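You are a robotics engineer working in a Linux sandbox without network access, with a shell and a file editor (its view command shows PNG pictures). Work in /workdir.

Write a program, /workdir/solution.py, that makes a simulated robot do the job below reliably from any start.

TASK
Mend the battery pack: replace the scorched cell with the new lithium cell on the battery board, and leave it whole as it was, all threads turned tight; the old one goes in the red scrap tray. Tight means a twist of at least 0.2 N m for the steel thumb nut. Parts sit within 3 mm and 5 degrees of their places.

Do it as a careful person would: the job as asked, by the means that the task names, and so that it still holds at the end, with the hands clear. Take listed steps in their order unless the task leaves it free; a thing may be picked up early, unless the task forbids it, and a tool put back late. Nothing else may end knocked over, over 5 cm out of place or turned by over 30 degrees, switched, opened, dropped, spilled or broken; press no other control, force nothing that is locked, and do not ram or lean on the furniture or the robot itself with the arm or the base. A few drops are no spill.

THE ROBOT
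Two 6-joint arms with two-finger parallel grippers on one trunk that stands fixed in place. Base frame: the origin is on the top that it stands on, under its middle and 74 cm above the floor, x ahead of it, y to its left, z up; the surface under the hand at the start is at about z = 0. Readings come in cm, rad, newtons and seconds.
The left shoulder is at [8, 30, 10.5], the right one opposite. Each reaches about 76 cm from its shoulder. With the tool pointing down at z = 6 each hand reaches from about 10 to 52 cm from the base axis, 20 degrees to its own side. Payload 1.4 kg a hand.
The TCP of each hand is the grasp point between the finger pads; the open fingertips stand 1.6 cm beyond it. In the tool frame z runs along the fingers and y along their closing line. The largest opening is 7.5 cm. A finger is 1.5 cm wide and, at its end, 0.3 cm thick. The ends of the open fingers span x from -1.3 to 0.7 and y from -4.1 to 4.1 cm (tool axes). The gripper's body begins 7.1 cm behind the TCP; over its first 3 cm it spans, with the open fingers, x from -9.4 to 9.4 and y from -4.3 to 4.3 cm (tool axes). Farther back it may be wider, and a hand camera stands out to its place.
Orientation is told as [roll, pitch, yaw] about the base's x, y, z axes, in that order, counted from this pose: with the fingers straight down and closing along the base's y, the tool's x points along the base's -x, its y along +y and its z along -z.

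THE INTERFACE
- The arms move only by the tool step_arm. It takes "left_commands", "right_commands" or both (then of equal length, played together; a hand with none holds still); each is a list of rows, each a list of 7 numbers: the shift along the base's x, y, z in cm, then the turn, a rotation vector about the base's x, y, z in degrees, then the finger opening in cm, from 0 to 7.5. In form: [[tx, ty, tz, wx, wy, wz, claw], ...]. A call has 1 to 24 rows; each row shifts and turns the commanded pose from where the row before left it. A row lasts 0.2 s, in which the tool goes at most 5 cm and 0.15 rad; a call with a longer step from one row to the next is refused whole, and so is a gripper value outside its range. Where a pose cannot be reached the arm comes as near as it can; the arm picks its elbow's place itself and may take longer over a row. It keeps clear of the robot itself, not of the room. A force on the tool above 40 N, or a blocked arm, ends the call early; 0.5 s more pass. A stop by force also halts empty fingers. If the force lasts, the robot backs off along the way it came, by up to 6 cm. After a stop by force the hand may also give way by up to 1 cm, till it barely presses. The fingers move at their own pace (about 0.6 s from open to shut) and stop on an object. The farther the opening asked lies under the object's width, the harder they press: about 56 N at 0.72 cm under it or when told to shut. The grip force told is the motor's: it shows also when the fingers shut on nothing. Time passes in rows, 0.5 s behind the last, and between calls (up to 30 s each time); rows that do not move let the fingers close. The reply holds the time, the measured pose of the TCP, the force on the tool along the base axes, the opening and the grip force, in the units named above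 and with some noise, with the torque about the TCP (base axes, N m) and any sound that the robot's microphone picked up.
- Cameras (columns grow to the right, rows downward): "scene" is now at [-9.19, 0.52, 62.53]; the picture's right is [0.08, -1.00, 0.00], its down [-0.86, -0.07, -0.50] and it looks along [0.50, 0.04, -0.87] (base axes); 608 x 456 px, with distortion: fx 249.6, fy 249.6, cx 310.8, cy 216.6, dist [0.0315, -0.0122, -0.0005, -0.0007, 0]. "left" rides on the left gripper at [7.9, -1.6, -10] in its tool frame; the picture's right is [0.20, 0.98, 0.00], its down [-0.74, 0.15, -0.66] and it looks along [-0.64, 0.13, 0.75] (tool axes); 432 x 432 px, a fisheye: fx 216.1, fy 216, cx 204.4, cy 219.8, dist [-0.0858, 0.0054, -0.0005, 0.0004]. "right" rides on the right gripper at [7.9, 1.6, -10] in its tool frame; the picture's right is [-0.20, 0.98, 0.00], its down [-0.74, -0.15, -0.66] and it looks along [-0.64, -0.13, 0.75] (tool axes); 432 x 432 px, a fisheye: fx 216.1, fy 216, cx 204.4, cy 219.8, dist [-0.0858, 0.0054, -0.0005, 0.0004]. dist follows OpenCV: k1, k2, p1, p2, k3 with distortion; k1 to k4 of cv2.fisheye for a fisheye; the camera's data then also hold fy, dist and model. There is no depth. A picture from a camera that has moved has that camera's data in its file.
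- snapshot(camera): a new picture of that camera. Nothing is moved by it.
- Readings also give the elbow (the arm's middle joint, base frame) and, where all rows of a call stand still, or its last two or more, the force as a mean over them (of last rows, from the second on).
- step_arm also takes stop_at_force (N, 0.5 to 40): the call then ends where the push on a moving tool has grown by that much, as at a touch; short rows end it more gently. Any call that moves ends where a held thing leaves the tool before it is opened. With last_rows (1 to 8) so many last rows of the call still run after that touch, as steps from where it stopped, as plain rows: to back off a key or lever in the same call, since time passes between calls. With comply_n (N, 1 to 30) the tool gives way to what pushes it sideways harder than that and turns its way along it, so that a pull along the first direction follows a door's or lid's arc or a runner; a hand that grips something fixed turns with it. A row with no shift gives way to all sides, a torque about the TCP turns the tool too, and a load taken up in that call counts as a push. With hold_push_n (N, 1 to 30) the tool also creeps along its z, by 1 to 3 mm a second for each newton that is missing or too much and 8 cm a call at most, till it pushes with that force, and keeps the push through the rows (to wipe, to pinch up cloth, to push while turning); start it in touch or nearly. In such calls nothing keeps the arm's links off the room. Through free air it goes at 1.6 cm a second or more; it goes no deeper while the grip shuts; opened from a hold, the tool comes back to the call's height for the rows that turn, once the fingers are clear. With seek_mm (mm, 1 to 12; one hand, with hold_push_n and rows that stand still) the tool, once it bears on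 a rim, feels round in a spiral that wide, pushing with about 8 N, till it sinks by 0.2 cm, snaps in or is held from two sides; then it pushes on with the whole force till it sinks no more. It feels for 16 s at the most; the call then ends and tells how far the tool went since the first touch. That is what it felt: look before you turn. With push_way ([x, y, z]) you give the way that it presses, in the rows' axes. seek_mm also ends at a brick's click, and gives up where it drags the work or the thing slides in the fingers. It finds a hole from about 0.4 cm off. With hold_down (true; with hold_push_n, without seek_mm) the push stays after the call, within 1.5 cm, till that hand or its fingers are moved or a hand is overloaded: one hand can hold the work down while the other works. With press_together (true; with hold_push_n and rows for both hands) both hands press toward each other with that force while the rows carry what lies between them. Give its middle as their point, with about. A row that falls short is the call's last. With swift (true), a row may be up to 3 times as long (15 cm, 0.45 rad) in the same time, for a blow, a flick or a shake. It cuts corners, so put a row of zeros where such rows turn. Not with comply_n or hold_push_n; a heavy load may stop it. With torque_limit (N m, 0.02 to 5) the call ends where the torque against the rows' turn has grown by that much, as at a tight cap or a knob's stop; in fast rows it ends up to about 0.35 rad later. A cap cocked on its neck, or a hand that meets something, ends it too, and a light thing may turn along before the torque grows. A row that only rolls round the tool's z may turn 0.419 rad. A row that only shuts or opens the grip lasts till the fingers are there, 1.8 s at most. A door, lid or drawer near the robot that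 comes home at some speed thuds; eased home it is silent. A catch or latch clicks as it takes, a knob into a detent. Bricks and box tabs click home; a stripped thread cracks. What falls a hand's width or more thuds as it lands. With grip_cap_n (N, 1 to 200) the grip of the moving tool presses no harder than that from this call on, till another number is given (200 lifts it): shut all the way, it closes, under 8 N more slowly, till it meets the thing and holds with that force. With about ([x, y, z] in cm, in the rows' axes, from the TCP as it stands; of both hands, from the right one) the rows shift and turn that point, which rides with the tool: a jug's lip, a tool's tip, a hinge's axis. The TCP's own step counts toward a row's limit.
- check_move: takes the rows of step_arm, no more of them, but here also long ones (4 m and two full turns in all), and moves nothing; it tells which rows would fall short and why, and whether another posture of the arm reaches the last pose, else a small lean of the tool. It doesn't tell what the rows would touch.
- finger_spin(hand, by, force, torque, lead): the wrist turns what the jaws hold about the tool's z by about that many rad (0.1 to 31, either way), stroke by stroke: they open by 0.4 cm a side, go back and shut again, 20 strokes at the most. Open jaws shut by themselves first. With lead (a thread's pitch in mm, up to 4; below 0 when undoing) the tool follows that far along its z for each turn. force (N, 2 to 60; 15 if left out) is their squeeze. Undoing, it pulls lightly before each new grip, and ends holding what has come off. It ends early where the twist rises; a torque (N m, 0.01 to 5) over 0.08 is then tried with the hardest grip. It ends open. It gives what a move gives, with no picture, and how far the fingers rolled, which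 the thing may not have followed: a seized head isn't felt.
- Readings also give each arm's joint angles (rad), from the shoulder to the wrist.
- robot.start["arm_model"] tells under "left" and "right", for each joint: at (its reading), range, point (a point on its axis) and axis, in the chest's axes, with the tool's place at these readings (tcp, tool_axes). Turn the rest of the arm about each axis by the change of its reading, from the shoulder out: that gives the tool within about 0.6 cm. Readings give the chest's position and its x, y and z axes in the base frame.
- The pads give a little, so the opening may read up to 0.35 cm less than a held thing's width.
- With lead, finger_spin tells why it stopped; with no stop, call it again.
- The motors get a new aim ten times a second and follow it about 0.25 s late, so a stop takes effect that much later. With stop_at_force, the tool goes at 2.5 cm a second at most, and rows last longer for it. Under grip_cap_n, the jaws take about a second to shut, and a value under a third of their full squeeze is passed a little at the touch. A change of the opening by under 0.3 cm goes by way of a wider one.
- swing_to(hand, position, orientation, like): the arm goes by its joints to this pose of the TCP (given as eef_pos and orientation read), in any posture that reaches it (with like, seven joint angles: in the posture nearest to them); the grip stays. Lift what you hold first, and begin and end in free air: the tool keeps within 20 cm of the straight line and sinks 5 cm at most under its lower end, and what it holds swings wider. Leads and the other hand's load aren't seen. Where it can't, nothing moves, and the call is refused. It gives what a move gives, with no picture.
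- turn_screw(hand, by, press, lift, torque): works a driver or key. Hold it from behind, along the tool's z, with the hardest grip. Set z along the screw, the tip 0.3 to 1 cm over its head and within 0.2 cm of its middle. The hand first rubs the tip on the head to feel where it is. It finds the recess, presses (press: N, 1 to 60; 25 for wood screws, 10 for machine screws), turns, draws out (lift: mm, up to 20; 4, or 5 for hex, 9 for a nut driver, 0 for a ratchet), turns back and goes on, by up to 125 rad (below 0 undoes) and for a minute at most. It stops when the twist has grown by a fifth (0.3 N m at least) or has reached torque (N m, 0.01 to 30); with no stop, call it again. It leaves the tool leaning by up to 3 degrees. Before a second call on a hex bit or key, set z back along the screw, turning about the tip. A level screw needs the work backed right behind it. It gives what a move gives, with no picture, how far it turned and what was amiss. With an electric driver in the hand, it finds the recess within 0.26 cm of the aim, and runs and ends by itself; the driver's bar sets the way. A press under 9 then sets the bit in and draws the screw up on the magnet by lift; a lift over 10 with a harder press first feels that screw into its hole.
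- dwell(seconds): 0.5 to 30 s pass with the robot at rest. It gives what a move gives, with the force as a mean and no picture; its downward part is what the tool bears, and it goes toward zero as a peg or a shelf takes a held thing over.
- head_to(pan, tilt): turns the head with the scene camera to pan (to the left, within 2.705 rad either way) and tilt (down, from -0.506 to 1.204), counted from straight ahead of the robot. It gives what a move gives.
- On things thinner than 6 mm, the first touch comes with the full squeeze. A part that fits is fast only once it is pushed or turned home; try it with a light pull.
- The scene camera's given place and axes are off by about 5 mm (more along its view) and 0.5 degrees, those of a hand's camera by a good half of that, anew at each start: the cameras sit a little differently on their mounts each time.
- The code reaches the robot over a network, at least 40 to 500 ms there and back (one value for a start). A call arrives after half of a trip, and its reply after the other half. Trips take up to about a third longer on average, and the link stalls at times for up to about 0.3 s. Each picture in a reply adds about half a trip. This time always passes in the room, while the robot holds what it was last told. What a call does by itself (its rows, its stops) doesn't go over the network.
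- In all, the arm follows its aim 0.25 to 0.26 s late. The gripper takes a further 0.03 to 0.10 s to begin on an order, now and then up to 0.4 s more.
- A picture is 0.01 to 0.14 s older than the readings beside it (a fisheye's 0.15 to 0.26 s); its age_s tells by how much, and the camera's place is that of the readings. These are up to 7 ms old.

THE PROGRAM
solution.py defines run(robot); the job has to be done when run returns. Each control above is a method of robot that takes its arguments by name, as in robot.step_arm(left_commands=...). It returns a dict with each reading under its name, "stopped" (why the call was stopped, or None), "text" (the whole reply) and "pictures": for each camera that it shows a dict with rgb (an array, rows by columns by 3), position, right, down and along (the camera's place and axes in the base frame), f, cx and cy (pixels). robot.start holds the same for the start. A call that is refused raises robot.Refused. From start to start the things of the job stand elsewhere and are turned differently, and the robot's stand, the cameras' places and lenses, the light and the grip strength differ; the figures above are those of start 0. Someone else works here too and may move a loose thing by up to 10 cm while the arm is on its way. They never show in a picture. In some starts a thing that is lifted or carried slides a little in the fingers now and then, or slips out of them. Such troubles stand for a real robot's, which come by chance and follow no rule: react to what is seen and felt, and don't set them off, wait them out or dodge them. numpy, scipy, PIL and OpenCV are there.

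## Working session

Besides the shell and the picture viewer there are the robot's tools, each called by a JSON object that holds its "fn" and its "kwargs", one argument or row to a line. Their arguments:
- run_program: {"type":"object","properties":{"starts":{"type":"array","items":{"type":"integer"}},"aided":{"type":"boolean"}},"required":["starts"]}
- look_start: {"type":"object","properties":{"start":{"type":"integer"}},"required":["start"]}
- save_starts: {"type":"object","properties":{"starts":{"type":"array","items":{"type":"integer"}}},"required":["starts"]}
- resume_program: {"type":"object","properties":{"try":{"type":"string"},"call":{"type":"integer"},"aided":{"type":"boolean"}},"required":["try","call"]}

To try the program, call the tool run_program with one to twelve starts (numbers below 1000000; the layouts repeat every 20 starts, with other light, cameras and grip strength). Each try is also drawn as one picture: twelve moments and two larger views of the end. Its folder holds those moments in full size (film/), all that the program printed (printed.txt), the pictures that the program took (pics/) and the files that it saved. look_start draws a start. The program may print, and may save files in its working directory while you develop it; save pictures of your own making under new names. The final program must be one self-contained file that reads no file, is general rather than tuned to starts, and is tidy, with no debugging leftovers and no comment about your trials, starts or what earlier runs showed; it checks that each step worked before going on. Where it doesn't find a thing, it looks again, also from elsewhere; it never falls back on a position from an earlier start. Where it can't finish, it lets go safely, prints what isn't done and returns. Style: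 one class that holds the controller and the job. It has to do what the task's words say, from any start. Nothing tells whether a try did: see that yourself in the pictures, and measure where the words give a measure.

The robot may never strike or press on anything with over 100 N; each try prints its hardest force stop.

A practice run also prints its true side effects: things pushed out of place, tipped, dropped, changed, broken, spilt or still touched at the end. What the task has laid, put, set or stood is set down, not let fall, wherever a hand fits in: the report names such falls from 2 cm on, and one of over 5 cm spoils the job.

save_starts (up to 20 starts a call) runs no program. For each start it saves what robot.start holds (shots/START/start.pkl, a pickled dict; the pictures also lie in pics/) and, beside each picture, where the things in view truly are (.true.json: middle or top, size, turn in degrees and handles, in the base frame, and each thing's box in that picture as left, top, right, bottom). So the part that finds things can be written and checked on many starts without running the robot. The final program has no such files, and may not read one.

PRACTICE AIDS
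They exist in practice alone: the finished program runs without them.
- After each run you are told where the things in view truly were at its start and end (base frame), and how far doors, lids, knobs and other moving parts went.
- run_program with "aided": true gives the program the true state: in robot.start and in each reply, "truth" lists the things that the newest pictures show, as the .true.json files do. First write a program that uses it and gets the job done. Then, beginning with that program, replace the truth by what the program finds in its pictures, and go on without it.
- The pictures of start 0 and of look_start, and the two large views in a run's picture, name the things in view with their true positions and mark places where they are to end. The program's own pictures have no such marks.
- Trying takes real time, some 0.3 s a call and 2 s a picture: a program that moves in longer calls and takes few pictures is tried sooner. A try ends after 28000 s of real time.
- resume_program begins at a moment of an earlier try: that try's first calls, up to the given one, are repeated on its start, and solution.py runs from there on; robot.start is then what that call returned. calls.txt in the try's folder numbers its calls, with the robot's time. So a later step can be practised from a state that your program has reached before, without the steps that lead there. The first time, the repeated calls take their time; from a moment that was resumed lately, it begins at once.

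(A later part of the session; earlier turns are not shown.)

```bash
cd /workdir; sed -n 420,880p dev/sol.py
```

```text
            T = guess @ nudge(x, pivot)
            return T, T @ self.pack @ nudge(x[6:])
        return self.align(view, place, (self.board_outline, self.pack_outline),
                          [*spread, .25, .25, 0, 0, 0, .025], reaches)

    def finger_outline(self, width):
        rows = []
        for side in (-1, 1):
            for corners, outward, step in ((FINGER_OUTER, side, .2), (FINGER_INNER, -side, .25)):
                corners = (np.array(corners) + [0, width / 2, 0]) * [1, side, 1]
                rows += [line(a, b, (0, outward, 0), ANY, step) for a, b in zip(corners, corners[1:])]
            a, b = np.array([(.58, width / 2 + y, FINGER_TIP) for y in (.14, .22)]) * [1, side, 1]
            rows.append(line(a, b, (0, 0, 1), ANY, .02))
        return np.vstack(rows)

    def mask_gripper(self, view, hand):
        """Takes the hand's own fingers and body out of the picture's free area."""
        mask = np.zeros(view.free.shape, np.uint8)
        finger = np.array([(.6, 0, FINGER_TIP), (.6, .33, FINGER_TIP), (-1, 0, FINGER_TIP), (-1, .33, FINGER_TIP),
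                           *FINGER_OUTER, *FINGER_INNER, (.8, 0, -6.5), (.8, 2.7, -5), (.8, 2.7, -7), (-6, 0, -7)])
        parts = [(part + [0, hand.width / 2, 0]) * [1, side, 1]
                 for part in (finger[[0, 1, 2, 3, 4, 5, 7, 8, 9]], finger[[5, 6, 8, 9, 10, 11, 12, 13, 14]])
                 for side in (-1, 1)]
        parts += [np.array([(x, y + dy, z) for x in (-5, 1) for dy in (0, 2.5) for z in (-5.3, -14)])
                  for y in (-5, -2.5, 0, 2.5)]
        for part in parts:
            pixels = project(view.pic, apply(hand.mount, part))
            cv2.fillConvexPoly(mask, cv2.convexHull(np.round(pixels).astype(np.int32)), 1)
        view.free = view.lens * (1 - cv2.dilate(mask, np.ones((7, 7), np.uint8)))

    def board_score(self, view, poses):
        """How well the mat's blue agrees with each of these board-to-camera poses."""
        rim = np.vstack([box_outline(MAT, None, 1, 1.5), box_outline(PLATE, None, -1, .8),
                         box_outline(STAND, None, -1, .8)])
        points = np.vstack([rim[:, :3] - .9 * rim[:, 6:9], rim[:, :3] + .9 * rim[:, 6:9]])
        blue = cv2.GaussianBlur(view.maps[BLUE], (0, 0), 1.5)
        pixels = project(view.pic, np.einsum('nij,kj->nki', poses[:, :3, :3], points) + poses[:, None, :3, 3])
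        inner, outer = np.split(sample(blue, pixels), 2, axis=1)
        seen = np.minimum(*np.split(sample(view.free, pixels), 2, axis=1))
        return ((inner - outer) * seen * rim[:, 9]).sum(1)

    def find_board(self, pic):
        """The board's pose in the base frame from a picture of the scene camera, or None."""
        eye = inv(camera_pose(pic))
        view = self.make_view(pic, eye @ shift(30, 0))
        best = np.array([32., 0., 0.])
        for span, step in (((16, 24, .3), (1.5, 1.5, .1)), ((1.5, 1.5, .08), (.5, .5, .02))):
            grid = np.stack(np.meshgrid(*[np.arange(-a, a + 1e-6, b) for a, b in zip(span, step)]), -1)
            grid = best + grid.reshape(-1, 3)
            poses = np.array([eye @ pose(turn([0, 0, yaw]), (x, y, 0)) for x, y, yaw in grid])
            pick = self.board_score(view, poses).argmax()
            best = grid[pick]
        view = self.make_view(pic, poses[pick])
        fit = self.locate(view, view.T, [2, 2, 1, .015, .015, .1], (5, 3, 2, 1.5), (0, 0, 0))
        if fit.good < 90 or fit.share < .35:
            return None
        found = inv(eye) @ fit.T
        return pose(turn([0, 0, rotvec(found)[2]]), [*found[:2, 3], 0])

    def look(self, hand, touching=False):
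        """Takes a picture with the hand's camera and learns from it where the hand truly is."""
        pic = self.robot.snapshot(camera=hand.name)['pictures'][hand.name]
        view = self.make_view(pic, hand.mount @ inv(self.where(hand)))
        self.mask_gripper(view, hand)
        self.carry(hand)
        tcp = self.where(hand)[:3, 3]
        fit = None
        if hand.sights:
            fit = self.locate(view, view.T, [.5] * 3 + [.03] * 3, (7, 4, 2, 1.5), tcp)
        if fit is None or fit.share < .6:
            steps = np.radians(np.arange(-8, 8.1, 1.6))
            poses = np.array([view.T @ nudge([0, 0, 0, *angles], tcp) for angles in lattice(steps, steps, steps)])
            best = poses[self.board_score(view, poses).argmax()]
            wide = self.locate(view, best, [1.] * 3 + [.05] * 3, (12, 8, 5, 3, 2, 1.5), tcp)
            if fit is None or wide.good > fit.good:
                fit = wide
        view.located = fit.good >= 50 and fit.share >= .5 and fit.doubt[:3].max() < .35
        if view.located:
            view.T = fit.T
            if fit.each[1][0] > 50:
                self.pack = inv(fit.T) @ fit.poses[1]
            if not touching:
                self.learn(hand, inv(fit.T) @ hand.mount)
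            self.carry(hand)
        view.tool = inv(view.T) @ hand.mount
        return view

    def carry(self, hand):
        """Moves the poses of things along with the hand and the pack."""
        if hand.load is not None:
            hand.load.T = self.where(hand) @ hand.grip
        for thing in self.things:
            if thing.seat is not None:
                thing.T = self.pack @ thing.seat

    def calibrate(self, hand):
        """Finds how the camera sits on the hand from the open fingers in its picture."""
        view = self.look(hand)
        fit = self.align(view, lambda x: [hand.mount @ nudge(x, inv(hand.mount)[:3, 3])],
                         [lambda eye: self.finger_outline(hand.width)], [.4] * 3 + [.005] * 3,
                         (12, 7, 4, 2, 1.5), view.lens)
        if not view.located or fit.share < .7:
            return False
        hand.mount, hand.sights = fit.T, []
        self.learn(hand, inv(view.T) @ hand.mount)
        return True

    # ---------------------------------------------------------------- the arms

    def make_hand(self, name, side):
        start = self.robot.start
        model = start['arm_model'][name]
        chest = pose(np.array(start['chest axes']).T, start['chest position'])
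        hand = Record(name=name, side=side, zero=np.array(model['at'])[JOINTS], limits=np.array(model['range'])[JOINTS],
                      points=apply(chest, model['point'])[JOINTS],
                      axes=unit(np.array(model['axis'])[JOINTS] @ chest[:3, :3].T),
                      tool=chest @ pose(turn(rotvec(np.array(model['tool_axes']).T)), model['tcp']),
                      errors=np.zeros(9), sights=[], sag=np.zeros(6), play=PLAY.copy(), load=None, grip=None,
                      claw=7.5, away=False)
        hand.q = hand.zero.copy()
        hand.command = self.read_pose(start, name)
        hand.mount = inv(camera_pose(start['pictures'][name])) @ hand.command
        return hand

    def read_pose(self, reply, name):
        R = Rotation.from_euler('xyz', reply[name + '_orientation']).as_matrix()
        return pose(R @ TOOL_DOWN, reply[name + '_eef_pos'])

    def chain(self, hand, q):
        """The tool's pose in the base frame at these joint angles, and its Jacobian."""
        T, axes, points = np.eye(4), [], []
        for axis, point, angle in zip(hand.axes, hand.points, q - hand.zero):
            axes.append(T[:3, :3] @ axis)
            points.append(apply(T, point))
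            R = turn(axis * angle)
            T = T @ pose(R, point - R @ point)
        T = T @ hand.tool
        return T, np.hstack([np.cross(axes, T[:3, 3] - points), axes]).T

    def model(self, hand, q, exact=True):
        """The tool's true pose in the board frame at these joint readings, and its Jacobian."""
        T, J = self.chain(hand, q + hand.errors[:6])
        to_board = inv(self.board)
        T = shift(*hand.errors[6:]) @ to_board @ T
        if exact and hand.sights:
            age = np.arange(len(hand.sights))[::-1]
            far = (((hand.sight_q - q) * [1, 1, 1, 1, 1, .4]) ** 2).sum(1)
            weight = 1 / (far + .004 * (1 + np.minimum(age, 8))) ** 2
            T = moved(T, weight @ hand.rests / (weight.sum() + 1 / .2 ** 2))
        return T, np.kron(np.eye(2), to_board[:3, :3]) @ J

    def where(self, hand):
        return self.model(hand, hand.q)[0]

    def learn(self, hand, true):
        """Fits the joints' offsets and the arm's place to all sights; the rest belongs to the last one."""
        hand.sights.append((hand.q.copy(), true))
        weight = 1 / np.array([.15] * 3 + [.008] * 3)
        prior = 1 / np.array([.035] * 6 + [1., 1., .3])
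        for _ in range(2):
            A, b = [np.diag(prior)], [-prior * hand.errors]
            for q, seen in hand.sights:
                T, J = self.model(hand, q, exact=False)
                A.append(np.hstack([J, np.eye(6)[:, :3]]) * weight[:, None])
                b.append(gap(seen, T) * weight)
            hand.errors = hand.errors + np.linalg.lstsq(np.vstack(A), np.concatenate(b), rcond=None)[0]
        hand.sight_q = np.array([q for q, _ in hand.sights])
        hand.rests = np.array([gap(seen, self.model(hand, q, exact=False)[0]) for q, seen in hand.sights])
        self.carry(hand)

    def offset(self, hand, p):
        """The level way from the arm's upright axis to p."""
        return (p - apply(inv(self.board), hand.points[0]))[:2]

    def bearing(self, hand, p):
        return np.arctan2(*self.offset(hand, p)[::-1])

    def reaches(self, hand, goal):
        q = self.solve(hand, goal)
        off = gap(goal, self.model(hand, q)[0])
        return norm(off[:3]) < .1 and norm(off[3:]) < .02 and abs(hand.limits.T - q).min() > .06

    def passes(self, hand, goal):
        """Whether the arm gets down to the goal, and a little nearer to its base, without meeting the robot."""
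        inward = shift(*-unit(self.offset(hand, goal[:3, 3])), -.3)
        path = [self.solve(hand, T) for T in (self.raised(hand, goal), goal, inward @ goal)]
        poses = [hand.command] + [self.chain(hand, q)[0] for q in [(hand.q + path[0]) / 2, *path]]
        steps = [gap(b, a) for a, b in zip(poses, poses[1:])]
        rows = [[*step[:3].tolist(), *np.degrees(step[3:]).tolist(), hand.claw] for step in steps]
        return "robot's body" not in self.robot.check_move(**{hand.name + '_commands': rows})['text']

    def solve(self, hand, goal, q=None, wrist=False):
        """Joint readings that bring the tool to the goal's place, and as near to its turn as they can."""
        low, high = hand.limits[:, 0] + .03, hand.limits[:, 1] - .03
        if q is None:
            bearing, q = self.bearing(hand, goal[:3, 3]), hand.zero.copy()
            q[0] = (bearing + yaw_of(self.board)) * np.sign(hand.axes[0, 2])
            q[5] = wrapped(yaw_of(goal) - bearing) * np.sign(hand.axes[5, 2])
        q = np.clip(q, low, high)
        weight = np.array([1., 1., not wrist, 2., 2., 2.])
        for _ in range(40):
            T, J = self.model(hand, q)
            A, e = J * weight[:, None], gap(goal, T) * weight
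            loose = np.array([True, not wrist, not wrist, True, True, True])
            for _ in range(3):
                step = np.zeros(6)
                step[loose] = np.linalg.solve(A[:, loose].T @ A[:, loose] + .02 * np.eye(loose.sum()),
                                              A[:, loose].T @ e)
                stuck = ((q >= high) & (step > 0)) | ((q <= low) & (step < 0))
                if not stuck.any():
                    break
                loose &= ~stuck
            q = np.clip(q + step * min(1, .4 / (abs(step).max() + 1e-9)), low, high)
            if abs(step).max() < 1e-4:
                break
        return q

    def take(self, reply):
        """Keeps the readings of a reply."""
        for hand in self.hands:
            if hand.name + '_eef_pos' in reply:
                hand.q = self.joints_for(hand, self.read_pose(reply, hand.name),
                                         np.array(reply[hand.name + '_joint angles'])[JOINTS])
                hand.width = reply[hand.name + '_gripper_width']
                hand.squeeze = reply[hand.name + '_grip_force']
                hand.force = np.array(reply[hand.name + '_contact_force'])
                hand.moment = np.array(reply[hand.name + '_moment'])
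        return reply

    def joints_for(self, hand, T, q):
        """The joint readings near q at which the tool's pose reads T."""
        for _ in range(3):
            now, J = self.chain(hand, q)
            q = q + np.linalg.lstsq(J, gap(T, now), rcond=1e-4)[0]
        return q

    def play(self, hand, aims, claw=None, **options):
        """Sends the motors through these joint aims, one row each. Returns whether nothing stopped them."""
        if claw is not None:
            hand.claw = claw
        low, high = hand.limits[:, 0] + .005, hand.limits[:, 1] - .005
        poses = [hand.command] + [self.chain(hand, np.clip(q, low, high))[0] for q in aims]
        rows = []
        for a, b in zip(poses, poses[1:]):
            step = gap(b, a)
            n = int(max(norm(step[:3]) / 4.5, norm(step[3:]) / .148)) + 1
            rows += [[*(step[:3] / n).tolist(), *np.degrees(step[3:] / n).tolist(), hand.claw]] * n
        hand.command, done = poses[-1], True
        for first in range(0, len(rows), 24):
            reply = self.take(self.robot.step_arm(**{hand.name + '_commands': rows[first:first + 24]}, **options))
            if reply['stopped'] or 'out of reach' in reply['text']:
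                hand.command, done = self.read_pose(reply, hand.name), False
                self.take(self.robot.dwell(seconds=.6))
                break
        thing = hand.load
        if thing is not None and hand.width < 2 * thing.kind.half[0] - .5:
            hand.load, thing.T = None, None
            raise RuntimeError(f'the {thing.name} slipped out of the fingers')
        return done

    def rest(self, hand, claw=None, rows=1, **options):
        """Lets the joints stay where they are, free of strain, while the fingers move."""
        self.play(hand, [hand.q + hand.sag] * rows, claw, **options)

    def preload(self, hand, q, push):
        """How far the aims must lie off the joints for the tool to bear down with push newtons."""
        lead = -push * self.chain(hand, q)[1][2] / 100 / STIFFNESS
        return lead + np.sign(lead) * hand.play * [0, 1, 1, 0, 0, 0]

    def follow(self, hand, path, claw=None, still=2, push=None, **options):
        """Follows a path of joint angles, each aim ahead by the lag that friction will cause.

        In free air (no push) it learns that lag; else it bears down with push newtons."""
        aims, before, way, run = [], hand.q, np.zeros(6), np.zeros(6)
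        for q in path:
            now = np.sign(q - before) * (abs(q - before) * LEVER > .04)
            run = np.where(now * run < 0, 0, run) + abs(now) * (q - before)
            way, before = np.where(now == 0, way, now), np.where(now == 0, before, q)
            aims.append(q + hand.sag + way * hand.play + self.preload(hand, q, push or 0))
        done = self.play(hand, aims + aims[-1:] * still, claw, **options)
        if done and still and push is None:
            miss = np.clip(path[-1] - hand.q, -.012, .012) * (abs(run) > .03)
            hand.sag = np.clip(hand.sag + .25 * miss, -.05, .05)
            hand.play = np.clip(hand.play + .25 * way * miss, .3 * PLAY, 2 * PLAY)
        return done

    def path(self, hand, goal, pace, start):
        """Joint angles along the straight line to the goal, pace cm apart."""
        end = self.solve(hand, goal)
        a, b = self.model(hand, start)[0], self.model(hand, end)[0]
        if norm(gap(goal, b)[:3]) > 1. or norm(gap(goal, b)[3:]) > .6:
            raise RuntimeError(f'a pose is out of reach for the {hand.name} arm')
        step = gap(b, a)
        n = int(max(norm(step[:3]) / pace, norm(step[3:]) / .12, abs(end - start).max() / .15)) + 1
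        path = []
        for s in np.arange(1, n) / n:
            q = start + s * (end - start)
            path.append(self.solve(hand, pose(self.model(hand, q)[0], a[:3, 3] + s * step[:3]), q))
        return path + [end]

    def move(self, hand, *goals, pace=3., claw=None, still=2, push=None):
        """Moves along straight lines through the goals."""
        path = []
        for goal in goals:
            path += self.path(hand, goal, pace, path[-1] if path else hand.q)
        if not self.follow(hand, path, claw, still, push):
            raise RuntimeError(f'the {hand.name} arm was stopped on its way')

    def press(self, hand, force):
        """Bears down or, below zero, pulls upward. Tells how far the hand rose."""
        before = self.where(hand)
        self.follow(hand, [hand.q], still=3, push=force)
        return self.where(hand)[2, 3] - before[2, 3]

    def trim(self, hand, point, goal, within=.045, tries=8, yaw=None):
        """Brings a point of the tool to the goal with shoulder and wrist alone; returns what is left."""
        lead = np.zeros(6)
        for n in range(tries + 1):
            T, J = self.model(hand, hand.q)
            arm = T[:3, :3] @ point
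            J = np.vstack([J[:3] + np.cross(J[3:].T, arm).T, J[5]])
            off = np.r_[goal - T[:3, 3] - arm, 0 if yaw is None else wrapped(yaw - yaw_of(T))]
            used = np.array([True, True, abs(off[2]) > 3 * within, yaw is not None])
            want, joints = np.zeros(6), np.array([3, 4, 1, 5])[used]
            want[joints] = np.linalg.solve(J[used][:, joints], off[used])
            want *= abs(want) * LEVER > within
            if n == tries or not want.any():
                return off
            way, before = np.sign(want), hand.q
            lead = want + way * np.maximum(.8 * hand.play, way * lead)
            self.play(hand, [before + hand.sag + lead] * 2)
            lead -= hand.q - before

    # ---------------------------------------------------------------- finding things

    def room(self, points, *but):
        """For each point the distance to the nearest thing, taken as a column on the mat."""
        room = np.full(points.shape[:-1], 99.)
        for frame, box in self.solids(*but):
            top = apply(frame, lattice(*zip(*box)))[:, 2].max()
            local = apply(inv(frame), points * [1, 1, 0] + [0, 0, (top + frame[2, 3]) / 2])
            level = abs(frame[2, :3]) < .7
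            beside = norm(np.maximum(0, np.maximum(box[0] - local, local - box[1])) * level, axis=-1)
            room = np.minimum(room, np.hypot(beside, np.maximum(0, points[..., 2] - top)))
        return room

    def rests(self, kind):
        """The ways in which a thing can rest on the mat."""
        if kind.round:
            poses = [np.eye(4)]
        else:
            poses = [spin(yaw) for yaw in np.arange(0, np.pi, .13 if kind is BAR else .26)]
        return [shift(z=MAT_TOP + height(kind, T)) @ T for T in poses]

    def likeness(self, view, thing, poses):
        """How much the picture looks like the thing at each pose, from 0 to 1."""
        eye, score = inv(view.T)[:3, 3], np.ones(len(poses))
        for points, colour in marks_of(thing.kind):
            points = np.einsum('nij,kj->nki', poses[:, :3, :3], points) + poses[:, None, :3, 3]
            pixels = project(view.pic, apply(view.T, points))
            value, seen = sample(view.maps[colour], pixels), sample(view.free, pixels)
            hopeful = score * (value * seen).mean(1) > .15
            seen[hopeful] *= self.in_sight(points[hopeful], eye, thing)
            score *= hopeful * (value * seen).sum(1) / np.maximum(seen.sum(1), .7 * seen.shape[1])
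        return score

    def fit_thing(self, view, thing, T, spread, reaches):
        """Fits a thing's pose, starting from T; the spread counts along the board's axes."""
        fit = self.align(view, lambda x: [view.T @ nudge(x, T[:3, 3]) @ T],
                         [lambda eye: self.thing_outline(thing, T, eye)], spread, reaches)
        fit.T = inv(view.T) @ fit.T
        return fit

    def find(self, view, thing):
        """Looks for a loose thing on the mat and keeps its pose."""
        step = 1. if thing.kind is TRAY else .5
        places = lattice(np.arange(MAT[0][0], MAT[1][0], step), np.arange(MAT[0][1], MAT[1][1], step), [0])
        places = places[sample(view.free, project(view.pic, apply(view.T, places + [0, 0, 2]))) > 0]
        places = places[self.room(places, thing, self.old, *[hand.load for hand in self.hands]) > .5]
        poses = np.array([shift(*place) for place in places]).reshape(-1, 4, 4)
        best, T = .4, None
        for rest in self.rests(thing.kind) if len(poses) else ():
            score = self.likeness(view, thing, poses @ rest)
            if thing.T is not None:
                score *= 1 + .2 * (norm(places[:, :2] - thing.T[:2, 3], axis=1) < 1.5)
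            if score.max() > best:
                best, T = score.max(), poses[score.argmax()] @ rest
        if T is None:
            return False
        size = view.pic['f'] / norm(apply(view.T, T[:3, 3]))
        fit = self.fit_thing(view, thing, T, [.5, .5, 0, 0, 0, .15], (np.ceil(.6 * size), np.ceil(.3 * size), 1.5))
        if fit.share < .45 or fit.good < 10:
            return False
        if thing.T is not None and not thing.kind.round and fit.T[:3, 1] @ thing.T[:3, 1] < 0:
            fit.T = fit.T @ spin(np.pi)
        thing.T = fit.T
        return True

    def scene_view(self):
        pic = self.robot.snapshot(camera='scene')['pictures']['scene']
        view = self.make_view(pic, inv(camera_pose(pic)) @ self.board)
        view.T = self.locate(view, view.T, [1, 1, 1, .015, .015, .02], (5, 3, 2, 1.5), (0, 0, 0)).T
        return view

    def glances(self):
        """Views of the board: from the head, then from several places with each free hand."""
        yield self.scene_view()
        for hand in self.hands:
            self.go_home(hand)
        yield self.scene_view()
        for hand in self.hands:
            for x, y in ((-2, 8), (-2, 22), (8, 22), (-7, 30), (7, 10), (-7, 0)) if hand.load is None else ():
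                p = np.array([x, y * hand.side, 17.])
                tool = self.choose(hand, [tool_pose(p, self.bearing(hand, p), .3)], 7.5)
                if tool is not None:
                    self.travel(hand, tool, claw=7.5)
                    yield self.look(hand)

    def seek(self, thing):
        if not any(self.find(view, thing) for view in self.glances()):
            raise RuntimeError(f'the {thing.name} is not to be seen')

    def shows(self, view, cell, heights, colour):
        """How much of a colour the near side of a cell shows at these heights; nan where it is hidden."""
        eye = inv(view.T)[:3, 3]
        points = apply(cell.T, lattice([0], [0], heights))
        points += CELL.half[0] * unit((eye - points) * [1, 1, 0])
        pixels = project(view.pic, apply(view.T, points))
        seen = self.in_sight(points, eye, cell) & (sample(view.free, pixels) > .9)
        return sample(view.maps[colour], pixels)[seen].mean() if seen.sum() > 1 else np.nan

    def find_scorched(self):
        """Finds the one cell in the pack whose wrapper has lost its green."""
        for view in self.glances():
            green = np.array([self.shows(view, cell, np.linspace(-1.5, 1.5, 7), GREEN) for cell in self.cells])
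            if (green < .25).sum() == 1 and (green > .5).sum() == len(green) - 1:
                self.old = self.cells[green.argmin()]
                self.old.name, self.old.colour, self.new.place = 'scorched cell', ANY, self.old.place
                return
        raise RuntimeError('no single cell looks scorched')

    def check_hold(self, hand, view):
        """Measures where the load lies in the fingers, in case it has slid; returns whether that worked."""
        thing, T = hand.load, view.tool @ hand.grip
        same, slid = (self.align(view, lambda x: [hand.mount @ nudge(x, TIP - [0, 0, .5]) @ hand.grip],
                                 [lambda eye: self.thing_outline(thing, T, eye)], spread, reaches)
                      for spread, reaches in (([.03, .03, .03, .005, .005, .005], (2, 1.5)),
                                              ([.4, .05, .4, .015, .15, .015], (9, 6, 4, 2, 1.5))))
        fit = slid if slid.share > same.share + .15 else same
        if fit.share > .45:
            hand.grip = inv(hand.mount) @ fit.T
            self.carry(hand)
        return fit.share > .45

    # ---------------------------------------------------------------- moving things

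    def raised(self, hand, T):
        """The tool's pose T, lifted till gripper and load clear everything."""
        points = hull(hand.claw)
        if hand.load is not None:
            points = np.vstack([points, apply(hand.grip, corners(hand.load.kind))])
```

```bash
cd /workdir; sed -n 880,1320p dev/sol.py
```

```text
            points = np.vstack([points, apply(hand.grip, corners(hand.load.kind))])
        return shift(z=max(0, CLEAR - apply(T, points)[:, 2].min())) @ T

    def travel(self, hand, goal, claw=None):
        """Goes to the goal at a height that clears everything, with the other hand out of the way."""
        self.make_way(hand)
        hand.away = True
        self.rise(hand, still=0)
        self.move(hand, self.raised(hand, goal), goal, claw=claw)

    def rise(self, hand, still=2):
        self.move(hand, self.raised(hand, self.where(hand)), pace=1.5, still=still)

    def make_way(self, hand):
        for other in self.hands:
            if other is not hand:
                self.go_home(other)

    def go_home(self, hand):
        if hand.away:
            home = self.raised(hand, self.model(hand, hand.zero)[0])
            self.move(hand, self.raised(hand, self.where(hand)), home)
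            hand.away = False

    def by_distance(self, *points):
        return sorted(self.hands, key=lambda hand: max(norm(self.offset(hand, p)) for p in points))

    def choose(self, hand, poses, width, *but):
        """Of these poses of the tool, the one in reach that leaves most room around the gripper."""
        def cost(T):
            roll = yaw_of(T) - self.bearing(hand, T[:3, 3])
            return -min(2.5, self.room(apply(T, hull(width)), *but).min()) - .4 * np.cos(roll)
        for T in sorted(poses, key=cost):
            if self.reaches(hand, T) and self.reaches(hand, shift(z=3) @ T):
                self.make_way(hand)
                if self.passes(hand, T):
                    return T
        return None

    def placings(self, kind, grip, T, yaws):
        """The poses of the tool that bring a thing with this grip to T; for a round thing one at each yaw."""
        tool = T @ inv(grip)
        return [nudge([0, 0, 0, 0, 0, yaw - yaw_of(tool)], T[:3, 3]) @ tool for yaw in yaws] if kind.round else [tool]

    def grasp_at(self, kind, T, yaw, lean):
        return tool_pose(T[:3, 3] + [0, 0, height(kind, T) - kind.depth], yaw, lean) @ shift(*-TIP)

    def yaws(self, thing):
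        """The yaws of the tool at which a thing can be gripped."""
        if thing.kind.round and thing.seat is None:
            return ALL_YAWS
        return yaw_of(thing.T if thing.seat is None else self.pack) + ACROSS

    def pick(self, hand, thing, grasp):
        """Grips a thing from above and lifts it."""
        kind, width = thing.kind, 2 * thing.kind.half[0]
        planned, yaw, over = thing.T, yaw_of(grasp), shift(z=kind.depth + 1.2)
        self.travel(hand, self.raised(hand, over @ grasp), claw=width + 2.4)
        for near in (False, True):
            if near:
                self.move(hand, over @ grasp)
            view = self.look(hand)
            if thing.seat is None and not self.find(view, thing):
                thing.T = None
            if thing.T is None or norm(gap(thing.T, planned)[:3]) > 1.5:
                raise RuntimeError(f'the {thing.name} is not where it was')
            yaw = max(self.yaws(thing), key=lambda other: np.cos(other - yaw))
            grasp = self.grasp_at(kind, thing.T, yaw, lean_of(grasp))
        self.move(hand, grasp, pace=.7, still=3)
        self.trim(hand, TIP, apply(grasp, TIP), .08, 3)
        if not (self.shut(hand, width, 40) and self.lift(hand, thing)):
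            self.rest(hand, width + 2.4)
            raise RuntimeError(f'the {thing.name} could not be lifted')

    def shut(self, hand, width, force):
        self.rest(hand, 0., 2, grip_cap_n=force)
        return abs(hand.width - width) < .35

    def lift(self, hand, thing):
        """Notes how the thing lies in the fingers and raises it straight up."""
        view = self.look(hand, touching=True)
        if thing.seat is None:
            middle = view.tool @ shift(*apply(inv(view.tool), thing.T[:3, 3]) * [1, 0, 1])
            fit = self.fit_thing(view, thing, pose(thing.T, [*middle[:2, 3], thing.T[2, 3]]), [.3, .3, 0, 0, 0, .05],
                                 (6, 3, 2, 1.5))
            if fit.share > .5:
                thing.T = fit.T
        start, seat = self.where(hand), thing.seat
        hand.load, hand.grip, thing.seat = thing, inv(view.tool) @ thing.T, None
        if seat is not None:
            self.move(hand, shift(z=1.) @ start, pace=.35, push=0)
            if self.where(hand)[2, 3] - start[2, 3] < .6:
                self.move(hand, start, pace=.35, push=0)
                hand.load, thing.seat = None, seat
                return False
        self.move(hand, shift(z=2.5) @ start, pace=.5, still=0)
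        self.rise(hand)
        self.check_hold(hand, self.look(hand))
        return True

    def free_spot(self, hand, taker):
        """A pose of the hand's load on a free part of the mat, where the taker reaches it well."""
        thing, kind = hand.load, hand.load.kind
        places = lattice(np.arange(MAT[0][0] + 3, MAT[1][0] - 2, 1.5), np.arange(MAT[0][1] + 3, MAT[1][1] - 2, 1.5),
                         [MAT_TOP + kind.half[2]])
        options = []
        for yaw in (0,) if kind.round else np.arange(0, 2 * np.pi, np.pi / 4):
            points = places[:, None] + apply(spin(yaw), corners(kind, 2.))
            inside = ((points > np.add(MAT[0], 1.5)) & (points < np.add(MAT[1], -1.5)))[..., :2].all((1, 2))
            room = self.room(points, thing).min(1)
            for place, free in zip(places[inside & (room > 2)], room[inside & (room > 2)]):
                stretch = max(max(0, abs(norm(self.offset(arm, place)) - 28) - 5) for arm in (hand, taker))
                options.append((.4 * stretch + .1 * norm(place[:2]) - min(free, 4.5), yaw, place))
        for _, yaw, place in sorted(options, key=lambda option: option[0])[:120]:
            poses = self.placings(kind, hand.grip, shift(*place) @ spin(yaw), ALL_YAWS)
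            tool = self.choose(hand, poses, 2 * kind.half[0] + 2.4, thing)
            if tool is not None and self.room(apply(tool, hull(5.)), thing).min() > 1.5:
                return tool @ hand.grip
        raise RuntimeError(f'there is no free place for the {thing.name}')

    def set_down(self, hand, T):
        """Sets the load down at pose T, lets go and rises."""
        self.travel(hand, shift(z=2) @ T @ inv(hand.grip))
        self.check_hold(hand, self.look(hand))
        self.move(hand, shift(z=-.35) @ T @ inv(hand.grip), pace=.5, still=3, push=0)
        self.let_go(hand, T)

    def let_go(self, hand, T):
        thing, hand.load = hand.load, None
        self.rest(hand, 2 * thing.kind.half[0] + 2)
        thing.T = T
        self.move(hand, shift(z=3.5) @ self.where(hand), pace=1.)

    def park(self, hand, taker=None):
        thing = hand.load
        self.set_down(hand, self.free_spot(hand, taker or hand))
        if not self.find(self.look(hand), thing):
            thing.T = None

    def empty_hands(self):
        for hand in self.hands:
            if hand.load is not None:
                self.park(hand)

    def plan(self, hand, thing, T, yaws):
        """A grasp of the thing with which the hand can bring it to T at one of the yaws, or None."""
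        kind, claw = thing.kind, 2 * thing.kind.half[0] + 2.4
        for lean in kind.leans:
            grasps = [self.grasp_at(kind, thing.T, yaw, lean) for yaw in self.yaws(thing)]
            for some in [grasps] if kind.round else [[grasp] for grasp in grasps]:
                grasp = self.choose(hand, some, claw, thing)
                if grasp is not None and (T is None or self.choose(
                        hand, self.placings(kind, inv(grasp) @ thing.T, T, yaws), claw, thing) is not None):
                    return grasp
        return None

    def fetch(self, thing, T=None, yaws=ALL_YAWS, takers=None):
        """Picks a thing up with a hand that can bring it to T, if need be by way of the mat; returns that hand."""
        self.empty_hands()
        for _ in range(3):
            if thing.T is None:
                self.seek(thing)
            ends = [P[:3, 3] for P in (thing.T, T) if P is not None]
            options = [(hand, T) for hand in takers or self.by_distance(*ends)]
            for hand, goal in options + [(hand, None) for hand in self.by_distance(ends[0])]:
                grasp = self.plan(hand, thing, goal, yaws)
                if grasp is not None:
                    break
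            else:
                break
            self.pick(hand, thing, grasp)
            if goal is T:
                return hand
            self.park(hand, (takers or self.by_distance(ends[-1]))[0])
        raise RuntimeError(f'the {thing.name} is out of reach')

    # ---------------------------------------------------------------- fitting things into the pack

    def line_up(self, hand, seat, yaw, fine=True):
        """Brings the load to a pose over the pack, going by what the hand's camera sees of both."""
        kind = hand.load.kind
        foot = [0, 0, -kind.half[2]]
        for _ in range(6):
            view = self.look(hand)
            if not (self.check_hold(hand, view) and view.located):
                self.move(hand, shift(z=1.) @ self.where(hand), pace=.5)
                continue
            T = self.pack @ seat
            tool = self.placings(kind, hand.grip, T, [yaw])[0]
            off, tilt = apply(T, foot) - apply(hand.load.T, foot), norm(gap(tool, self.where(hand))[3:5])
            if norm(off[:2]) < .5 and abs(off[2]) < .25 and tilt < .03:
                if fine:
                    self.trim(hand, apply(hand.grip, foot), apply(T, foot), yaw=None if kind.round else yaw_of(tool))
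                return
            if off[2] > -.8:
                self.move(hand, shift(z=1.) @ tool, pace=.5, still=0)
            self.move(hand, tool, pace=.6, still=3)
        raise RuntimeError(f'the {hand.load.name} cannot be lined up with its place')

    def above_place(self, hand):
        """How far the load is above its place."""
        self.carry(hand)
        return hand.load.T[2, 3] - hand.load.place[2, 3]

    def insert(self, thing, depth):
        """Fetches a thing and lowers it into its place, which it enters depth cm higher up."""
        hand = self.fetch(thing, self.pack @ thing.place, ACROSS)
        kind = thing.kind
        tool = self.choose(hand, self.placings(kind, hand.grip, self.pack @ thing.place, ACROSS), 4., thing)
        if tool is None:
            raise RuntimeError(f'the place of the {thing.name} is out of reach')
        self.travel(hand, self.raised(hand, tool))
        if kind is CELL:
            self.line_up(hand, shift(z=POST_TOP - SLOT_FLOOR + .8) @ thing.place, yaw_of(tool), fine=False)
        for x, y in AROUND:
            self.line_up(hand, shift(.12 * x, .12 * y, depth + .4) @ thing.place, yaw_of(tool))
            start = self.where(hand)
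            self.move(hand, shift(z=-1.1) @ start, pace=.2, still=3, push=0)
            if self.above_place(hand) < depth - .3:
                self.move(hand, shift(z=-.3 - self.above_place(hand)) @ self.where(hand), pace=.25, push=0)
                self.press(hand, 6)
                if self.above_place(hand) < .25:
                    self.let_go(hand, self.pack @ thing.place)
                    thing.seat = thing.place
                    return
            self.move(hand, shift(z=1.) @ start, pace=.4, still=0)
        raise RuntimeError(f'the {thing.name} does not go into its place')

    # ---------------------------------------------------------------- the nuts

    def spin_pose(self, p, yaw, pivot=TIP):
        return tool_pose(p, yaw, SPIN_LEAN) @ shift(*-pivot)

    def tips_on(self, nut):
        return apply(self.pack @ (nut.place if nut.seat is None else nut.seat), [0, 0, -.2])

    def spin_range(self, hand, nut):
        """The yaws between which the wrist can turn the fingers about a nut."""
        p, ends = self.tips_on(nut), []
        for way in (-1, 1):
            yaws = self.bearing(hand, p) + way * np.arange(STROKE / 2, .5, -.1)
            ends.append(next((yaw for yaw in yaws if self.reaches(hand, self.spin_pose(p, yaw))), yaws[-1]))
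        return ends

    def yaw(self, hand, near):
        return near + wrapped(yaw_of(self.where(hand)) - near)

    def sweep(self, hand, p, start, end, pivot=TIP, drift=(0, 0, 0), **options):
        """Turns the fingers about the upright through p, with shoulder and elbow at rest."""
        path, q, z = [], hand.q, apply(self.where(hand), pivot)[2]
        n = int(np.ceil(abs(end - start) / .145 + .5))
        for s in (np.arange(n) + .5) / (n - .5):
            goal = self.spin_pose([*p[:2], z] + s * np.array(drift), start + s * (end - start), pivot)
            q = self.solve(hand, goal, q, wrist=True)
            path.append(q)
        return self.follow(hand, path, **options)

    def surround(self, hand, nut, yaw):
        """Brings the open fingers to both sides of a nut on its stud."""
        for _ in range(5):
            self.look(hand)
            goal = self.spin_pose(self.tips_on(nut), yaw)
            off = self.tips_on(nut) - apply(self.where(hand), TIP)
            if norm(off[:2]) < .7 and -.25 < off[2] < .3 and norm(gap(goal, self.where(hand))[3:5]) < .03:
                self.trim(hand, TIP, self.tips_on(nut) - [0, 0, off[2]], .07, 3)
                return
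            if off[2] > -1.:
                self.move(hand, shift(z=1.8) @ self.where(hand), pace=1., still=0)
            if norm(off[:2]) > .4:
                self.move(hand, shift(z=1.8) @ goal)
            self.move(hand, goal, pace=.6, still=3)
        raise RuntimeError(f'the fingers do not settle around the {nut.name}')

    def grip_nut(self, hand, nut, yaw, force):
        """Lets go, winds the wrist back to yaw and grips the nut anew."""
        for _ in range(3):
            if hand.claw < NUT_CLAW:
                self.rest(hand, NUT_CLAW)
                self.sweep(hand, self.tips_on(nut), self.yaw(hand, self.bearing(hand, nut.T[:3, 3])), yaw, still=2)
            self.surround(hand, nut, yaw)
            if self.shut(hand, 2 * NUT.half[0], force):
                return
        raise RuntimeError(f'the {nut.name} cannot be gripped')

    def stroke(self, hand, nut, end, push=0, still=0, **options):
        """Turns the gripped nut, eases the pack back toward its place and counts the turns."""
        tool, p = self.where(hand), nut.T[:3, 3]
        pivot = apply(inv(tool), [*p[:2], apply(tool, TIP)[2]]) * [1, 0, 1]
        drift = np.clip(.5 * (apply(self.pack_place, nut.place[:3, 3]) - p), -.25, .25) * [1, 1, 0]
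        start = self.yaw(hand, self.bearing(hand, p))
        done = self.sweep(hand, apply(tool, pivot), start, end, pivot, drift * abs(end - start) / STROKE,
                          still=still, push=push, **options)
        self.set_turns(nut, nut.turns + (self.yaw(hand, self.bearing(hand, p)) - start) / (2 * np.pi))
        return done

    def set_turns(self, nut, turns):
        nut.turns = turns
        nut.seat = shift(z=THREAD_PITCH * np.clip(turns, 0, THREAD_TURNS)) @ nut.place
        nut.T = self.pack @ nut.seat

    def unscrew(self, nut):
        """Turns a nut off its stud and lifts it."""
        hand = self.by_distance(self.tips_on(nut))[0]
        low, high = self.spin_range(hand, nut)
        self.travel(hand, shift(z=2) @ self.spin_pose(self.tips_on(nut), low), claw=NUT_CLAW)
        turns = max(THREAD_TURNS + .15, nut.turns)
        while turns < THREAD_TURNS + 3:
            self.grip_nut(hand, nut, low, 200 if nut.turns < .3 else 25)
            if not self.stroke(hand, nut, min(high, low + max(0, turns - nut.turns) * 2 * np.pi + .1)):
                raise RuntimeError(f'the {nut.name} does not turn')
            if nut.turns > turns - .05:
                self.rest(hand, rows=2)
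                if self.lift(hand, nut):
                    return hand
                turns += .2
        raise RuntimeError(f'the {nut.name} does not come off')

    def start_thread(self, hand, nut):
        """Sets the held nut on its stud and turns it till the thread holds it against a pull."""
        low, high = self.spin_range(hand, nut)
        over = shift(z=STUD_TOP - BAR_TOP + .35) @ nut.place
        self.travel(hand, self.raised(hand, self.placings(NUT, hand.grip, self.pack @ over, [high])[0]))
        for x, y in AROUND:
            self.line_up(hand, shift(.12 * x, .12 * y) @ over, high)
            self.move(hand, shift(z=-.7) @ self.where(hand), pace=.2, push=0)
            self.press(hand, 4)
            self.set_turns(nut, THREAD_TURNS)
            self.stroke(hand, nut, low, push=4)
            self.rest(hand, rows=2)
            if self.press(hand, -6) < .45:
                self.rest(hand, rows=2)
                hand.load = None
                return
            nut.seat = None
            self.travel(hand, self.raised(hand, self.placings(NUT, hand.grip, self.pack @ over, [high])[0]))
        raise RuntimeError(f'the thread does not take the {nut.name}')

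    def screw_on(self, nut):
        """Runs a nut down its stud and turns it tight."""
        hand = self.by_distance(self.tips_on(nut))[0]
        low, high = self.spin_range(hand, nut)
        if nut.seat is None:
            self.start_thread(self.fetch(nut, self.pack @ nut.place, [high], [hand]), nut)
        else:
            self.travel(hand, shift(z=2) @ self.spin_pose(self.tips_on(nut), high), claw=NUT_CLAW)
        for _ in range(24):
            self.grip_nut(hand, nut, high, 25)
            if not self.stroke(hand, nut, low, torque_limit=.15) and nut.turns < 1:
                self.grip_nut(hand, nut, (low + high) / 2 + .3, 200)
                if self.tighten(hand, nut):
                    self.set_turns(nut, 0)
                    self.rest(hand, NUT_CLAW)
                    return self.rise(hand)
        raise RuntimeError(f'the {nut.name} does not get tight')

    def tighten(self, hand, nut):
        """Turns the gripped nut on in small steps; returns whether it came to the twist of a tight one."""
        twists = []
        for _ in range(16):
            self.stroke(hand, nut, self.yaw(hand, self.bearing(hand, nut.T[:3, 3])) - .07, still=3)
            twists.append(-hand.moment @ hand.command[:3, 2])
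            if twists[-1] > TWIST or sum(twist > .8 * TWIST for twist in twists) > 3:
                return True
        return False

    # ---------------------------------------------------------------- the job

    def warm_up(self):
        self.board = self.find_board(self.robot.start['pictures']['scene'])
        view = self.scene_view()
        self.find(view, self.tray)
        self.find(view, self.new)
        for hand in self.hands:
            for x, y in ((-2, 14), (-4, 18), (0, 10)):
                p = np.array([x, y * hand.side, 16.])
                self.travel(hand, tool_pose(p, self.bearing(hand, p) / 2, .2), claw=7.5)
                if self.calibrate(hand):
                    break
            else:
                raise RuntimeError(f'the {hand.name} camera does not make out the board')
        self.pack_place = self.pack

    def in_tray(self):
        return shift(*self.tray.T[:2, 3], TRAY_FLOOR + CELL.half[2])

    def scrap(self):
        """Stands the scorched cell in the middle of the tray."""
        cell = self.old
        if self.tray.T is None:
            self.seek(self.tray)
        hand = self.fetch(cell, self.in_tray())
        for _ in range(4):
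            planned = self.tray.T
            tool = self.choose(hand, self.placings(CELL, hand.grip, self.in_tray(), ALL_YAWS), 4., self.tray, cell)
            if tool is None:
                raise RuntimeError('the tray is out of reach')
            self.travel(hand, self.raised(hand, tool))
            view = self.look(hand)
            self.check_hold(hand, view)
            if not self.find(view, self.tray):
                self.seek(self.tray)
            if norm(gap(self.tray.T, planned)[:3]) < 1.:
                return self.set_down(hand, tool @ hand.grip)
        raise RuntimeError('the tray does not stay in one place')

    def take_off(self, thing):
        """Takes a nut or the bar off the pack and lays it on the mat."""
        self.empty_hands()
        if thing.T is None:
            self.seek(thing)
        if thing.seat is not None:
            self.park(self.unscrew(thing) if thing.kind is NUT else self.fetch(thing))

    def back_off(self):
        """Opens the fingers that carry nothing and lifts the hands clear."""
        for hand in self.hands:
            if hand.load is None and hand.claw < 1:
                self.rest(hand, hand.width + 1.6)
            if hand.away:
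                self.rise(hand)

    def attempt(self, step, *things):
        """Does a step, and begins it anew after a trouble."""
        for left in range(4, -1, -1):
            try:
                return step(*things)
            except RuntimeError:
                if not left:
                    raise
                self.back_off()

    def mend(self):
        steps = [(self.warm_up,), (self.find_scorched,), *[(self.take_off, thing) for thing in (*self.nuts, self.bar)],
                 (self.scrap,), (self.insert, self.new, SLOT_RIM - SLOT_FLOOR), (self.insert, self.bar, STUD_TOP - POST_TOP),
                 *[(self.screw_on, nut) for nut in self.nuts]]
        for step in steps:
            self.attempt(*step)
        for hand in self.hands:
            self.go_home(hand)
```

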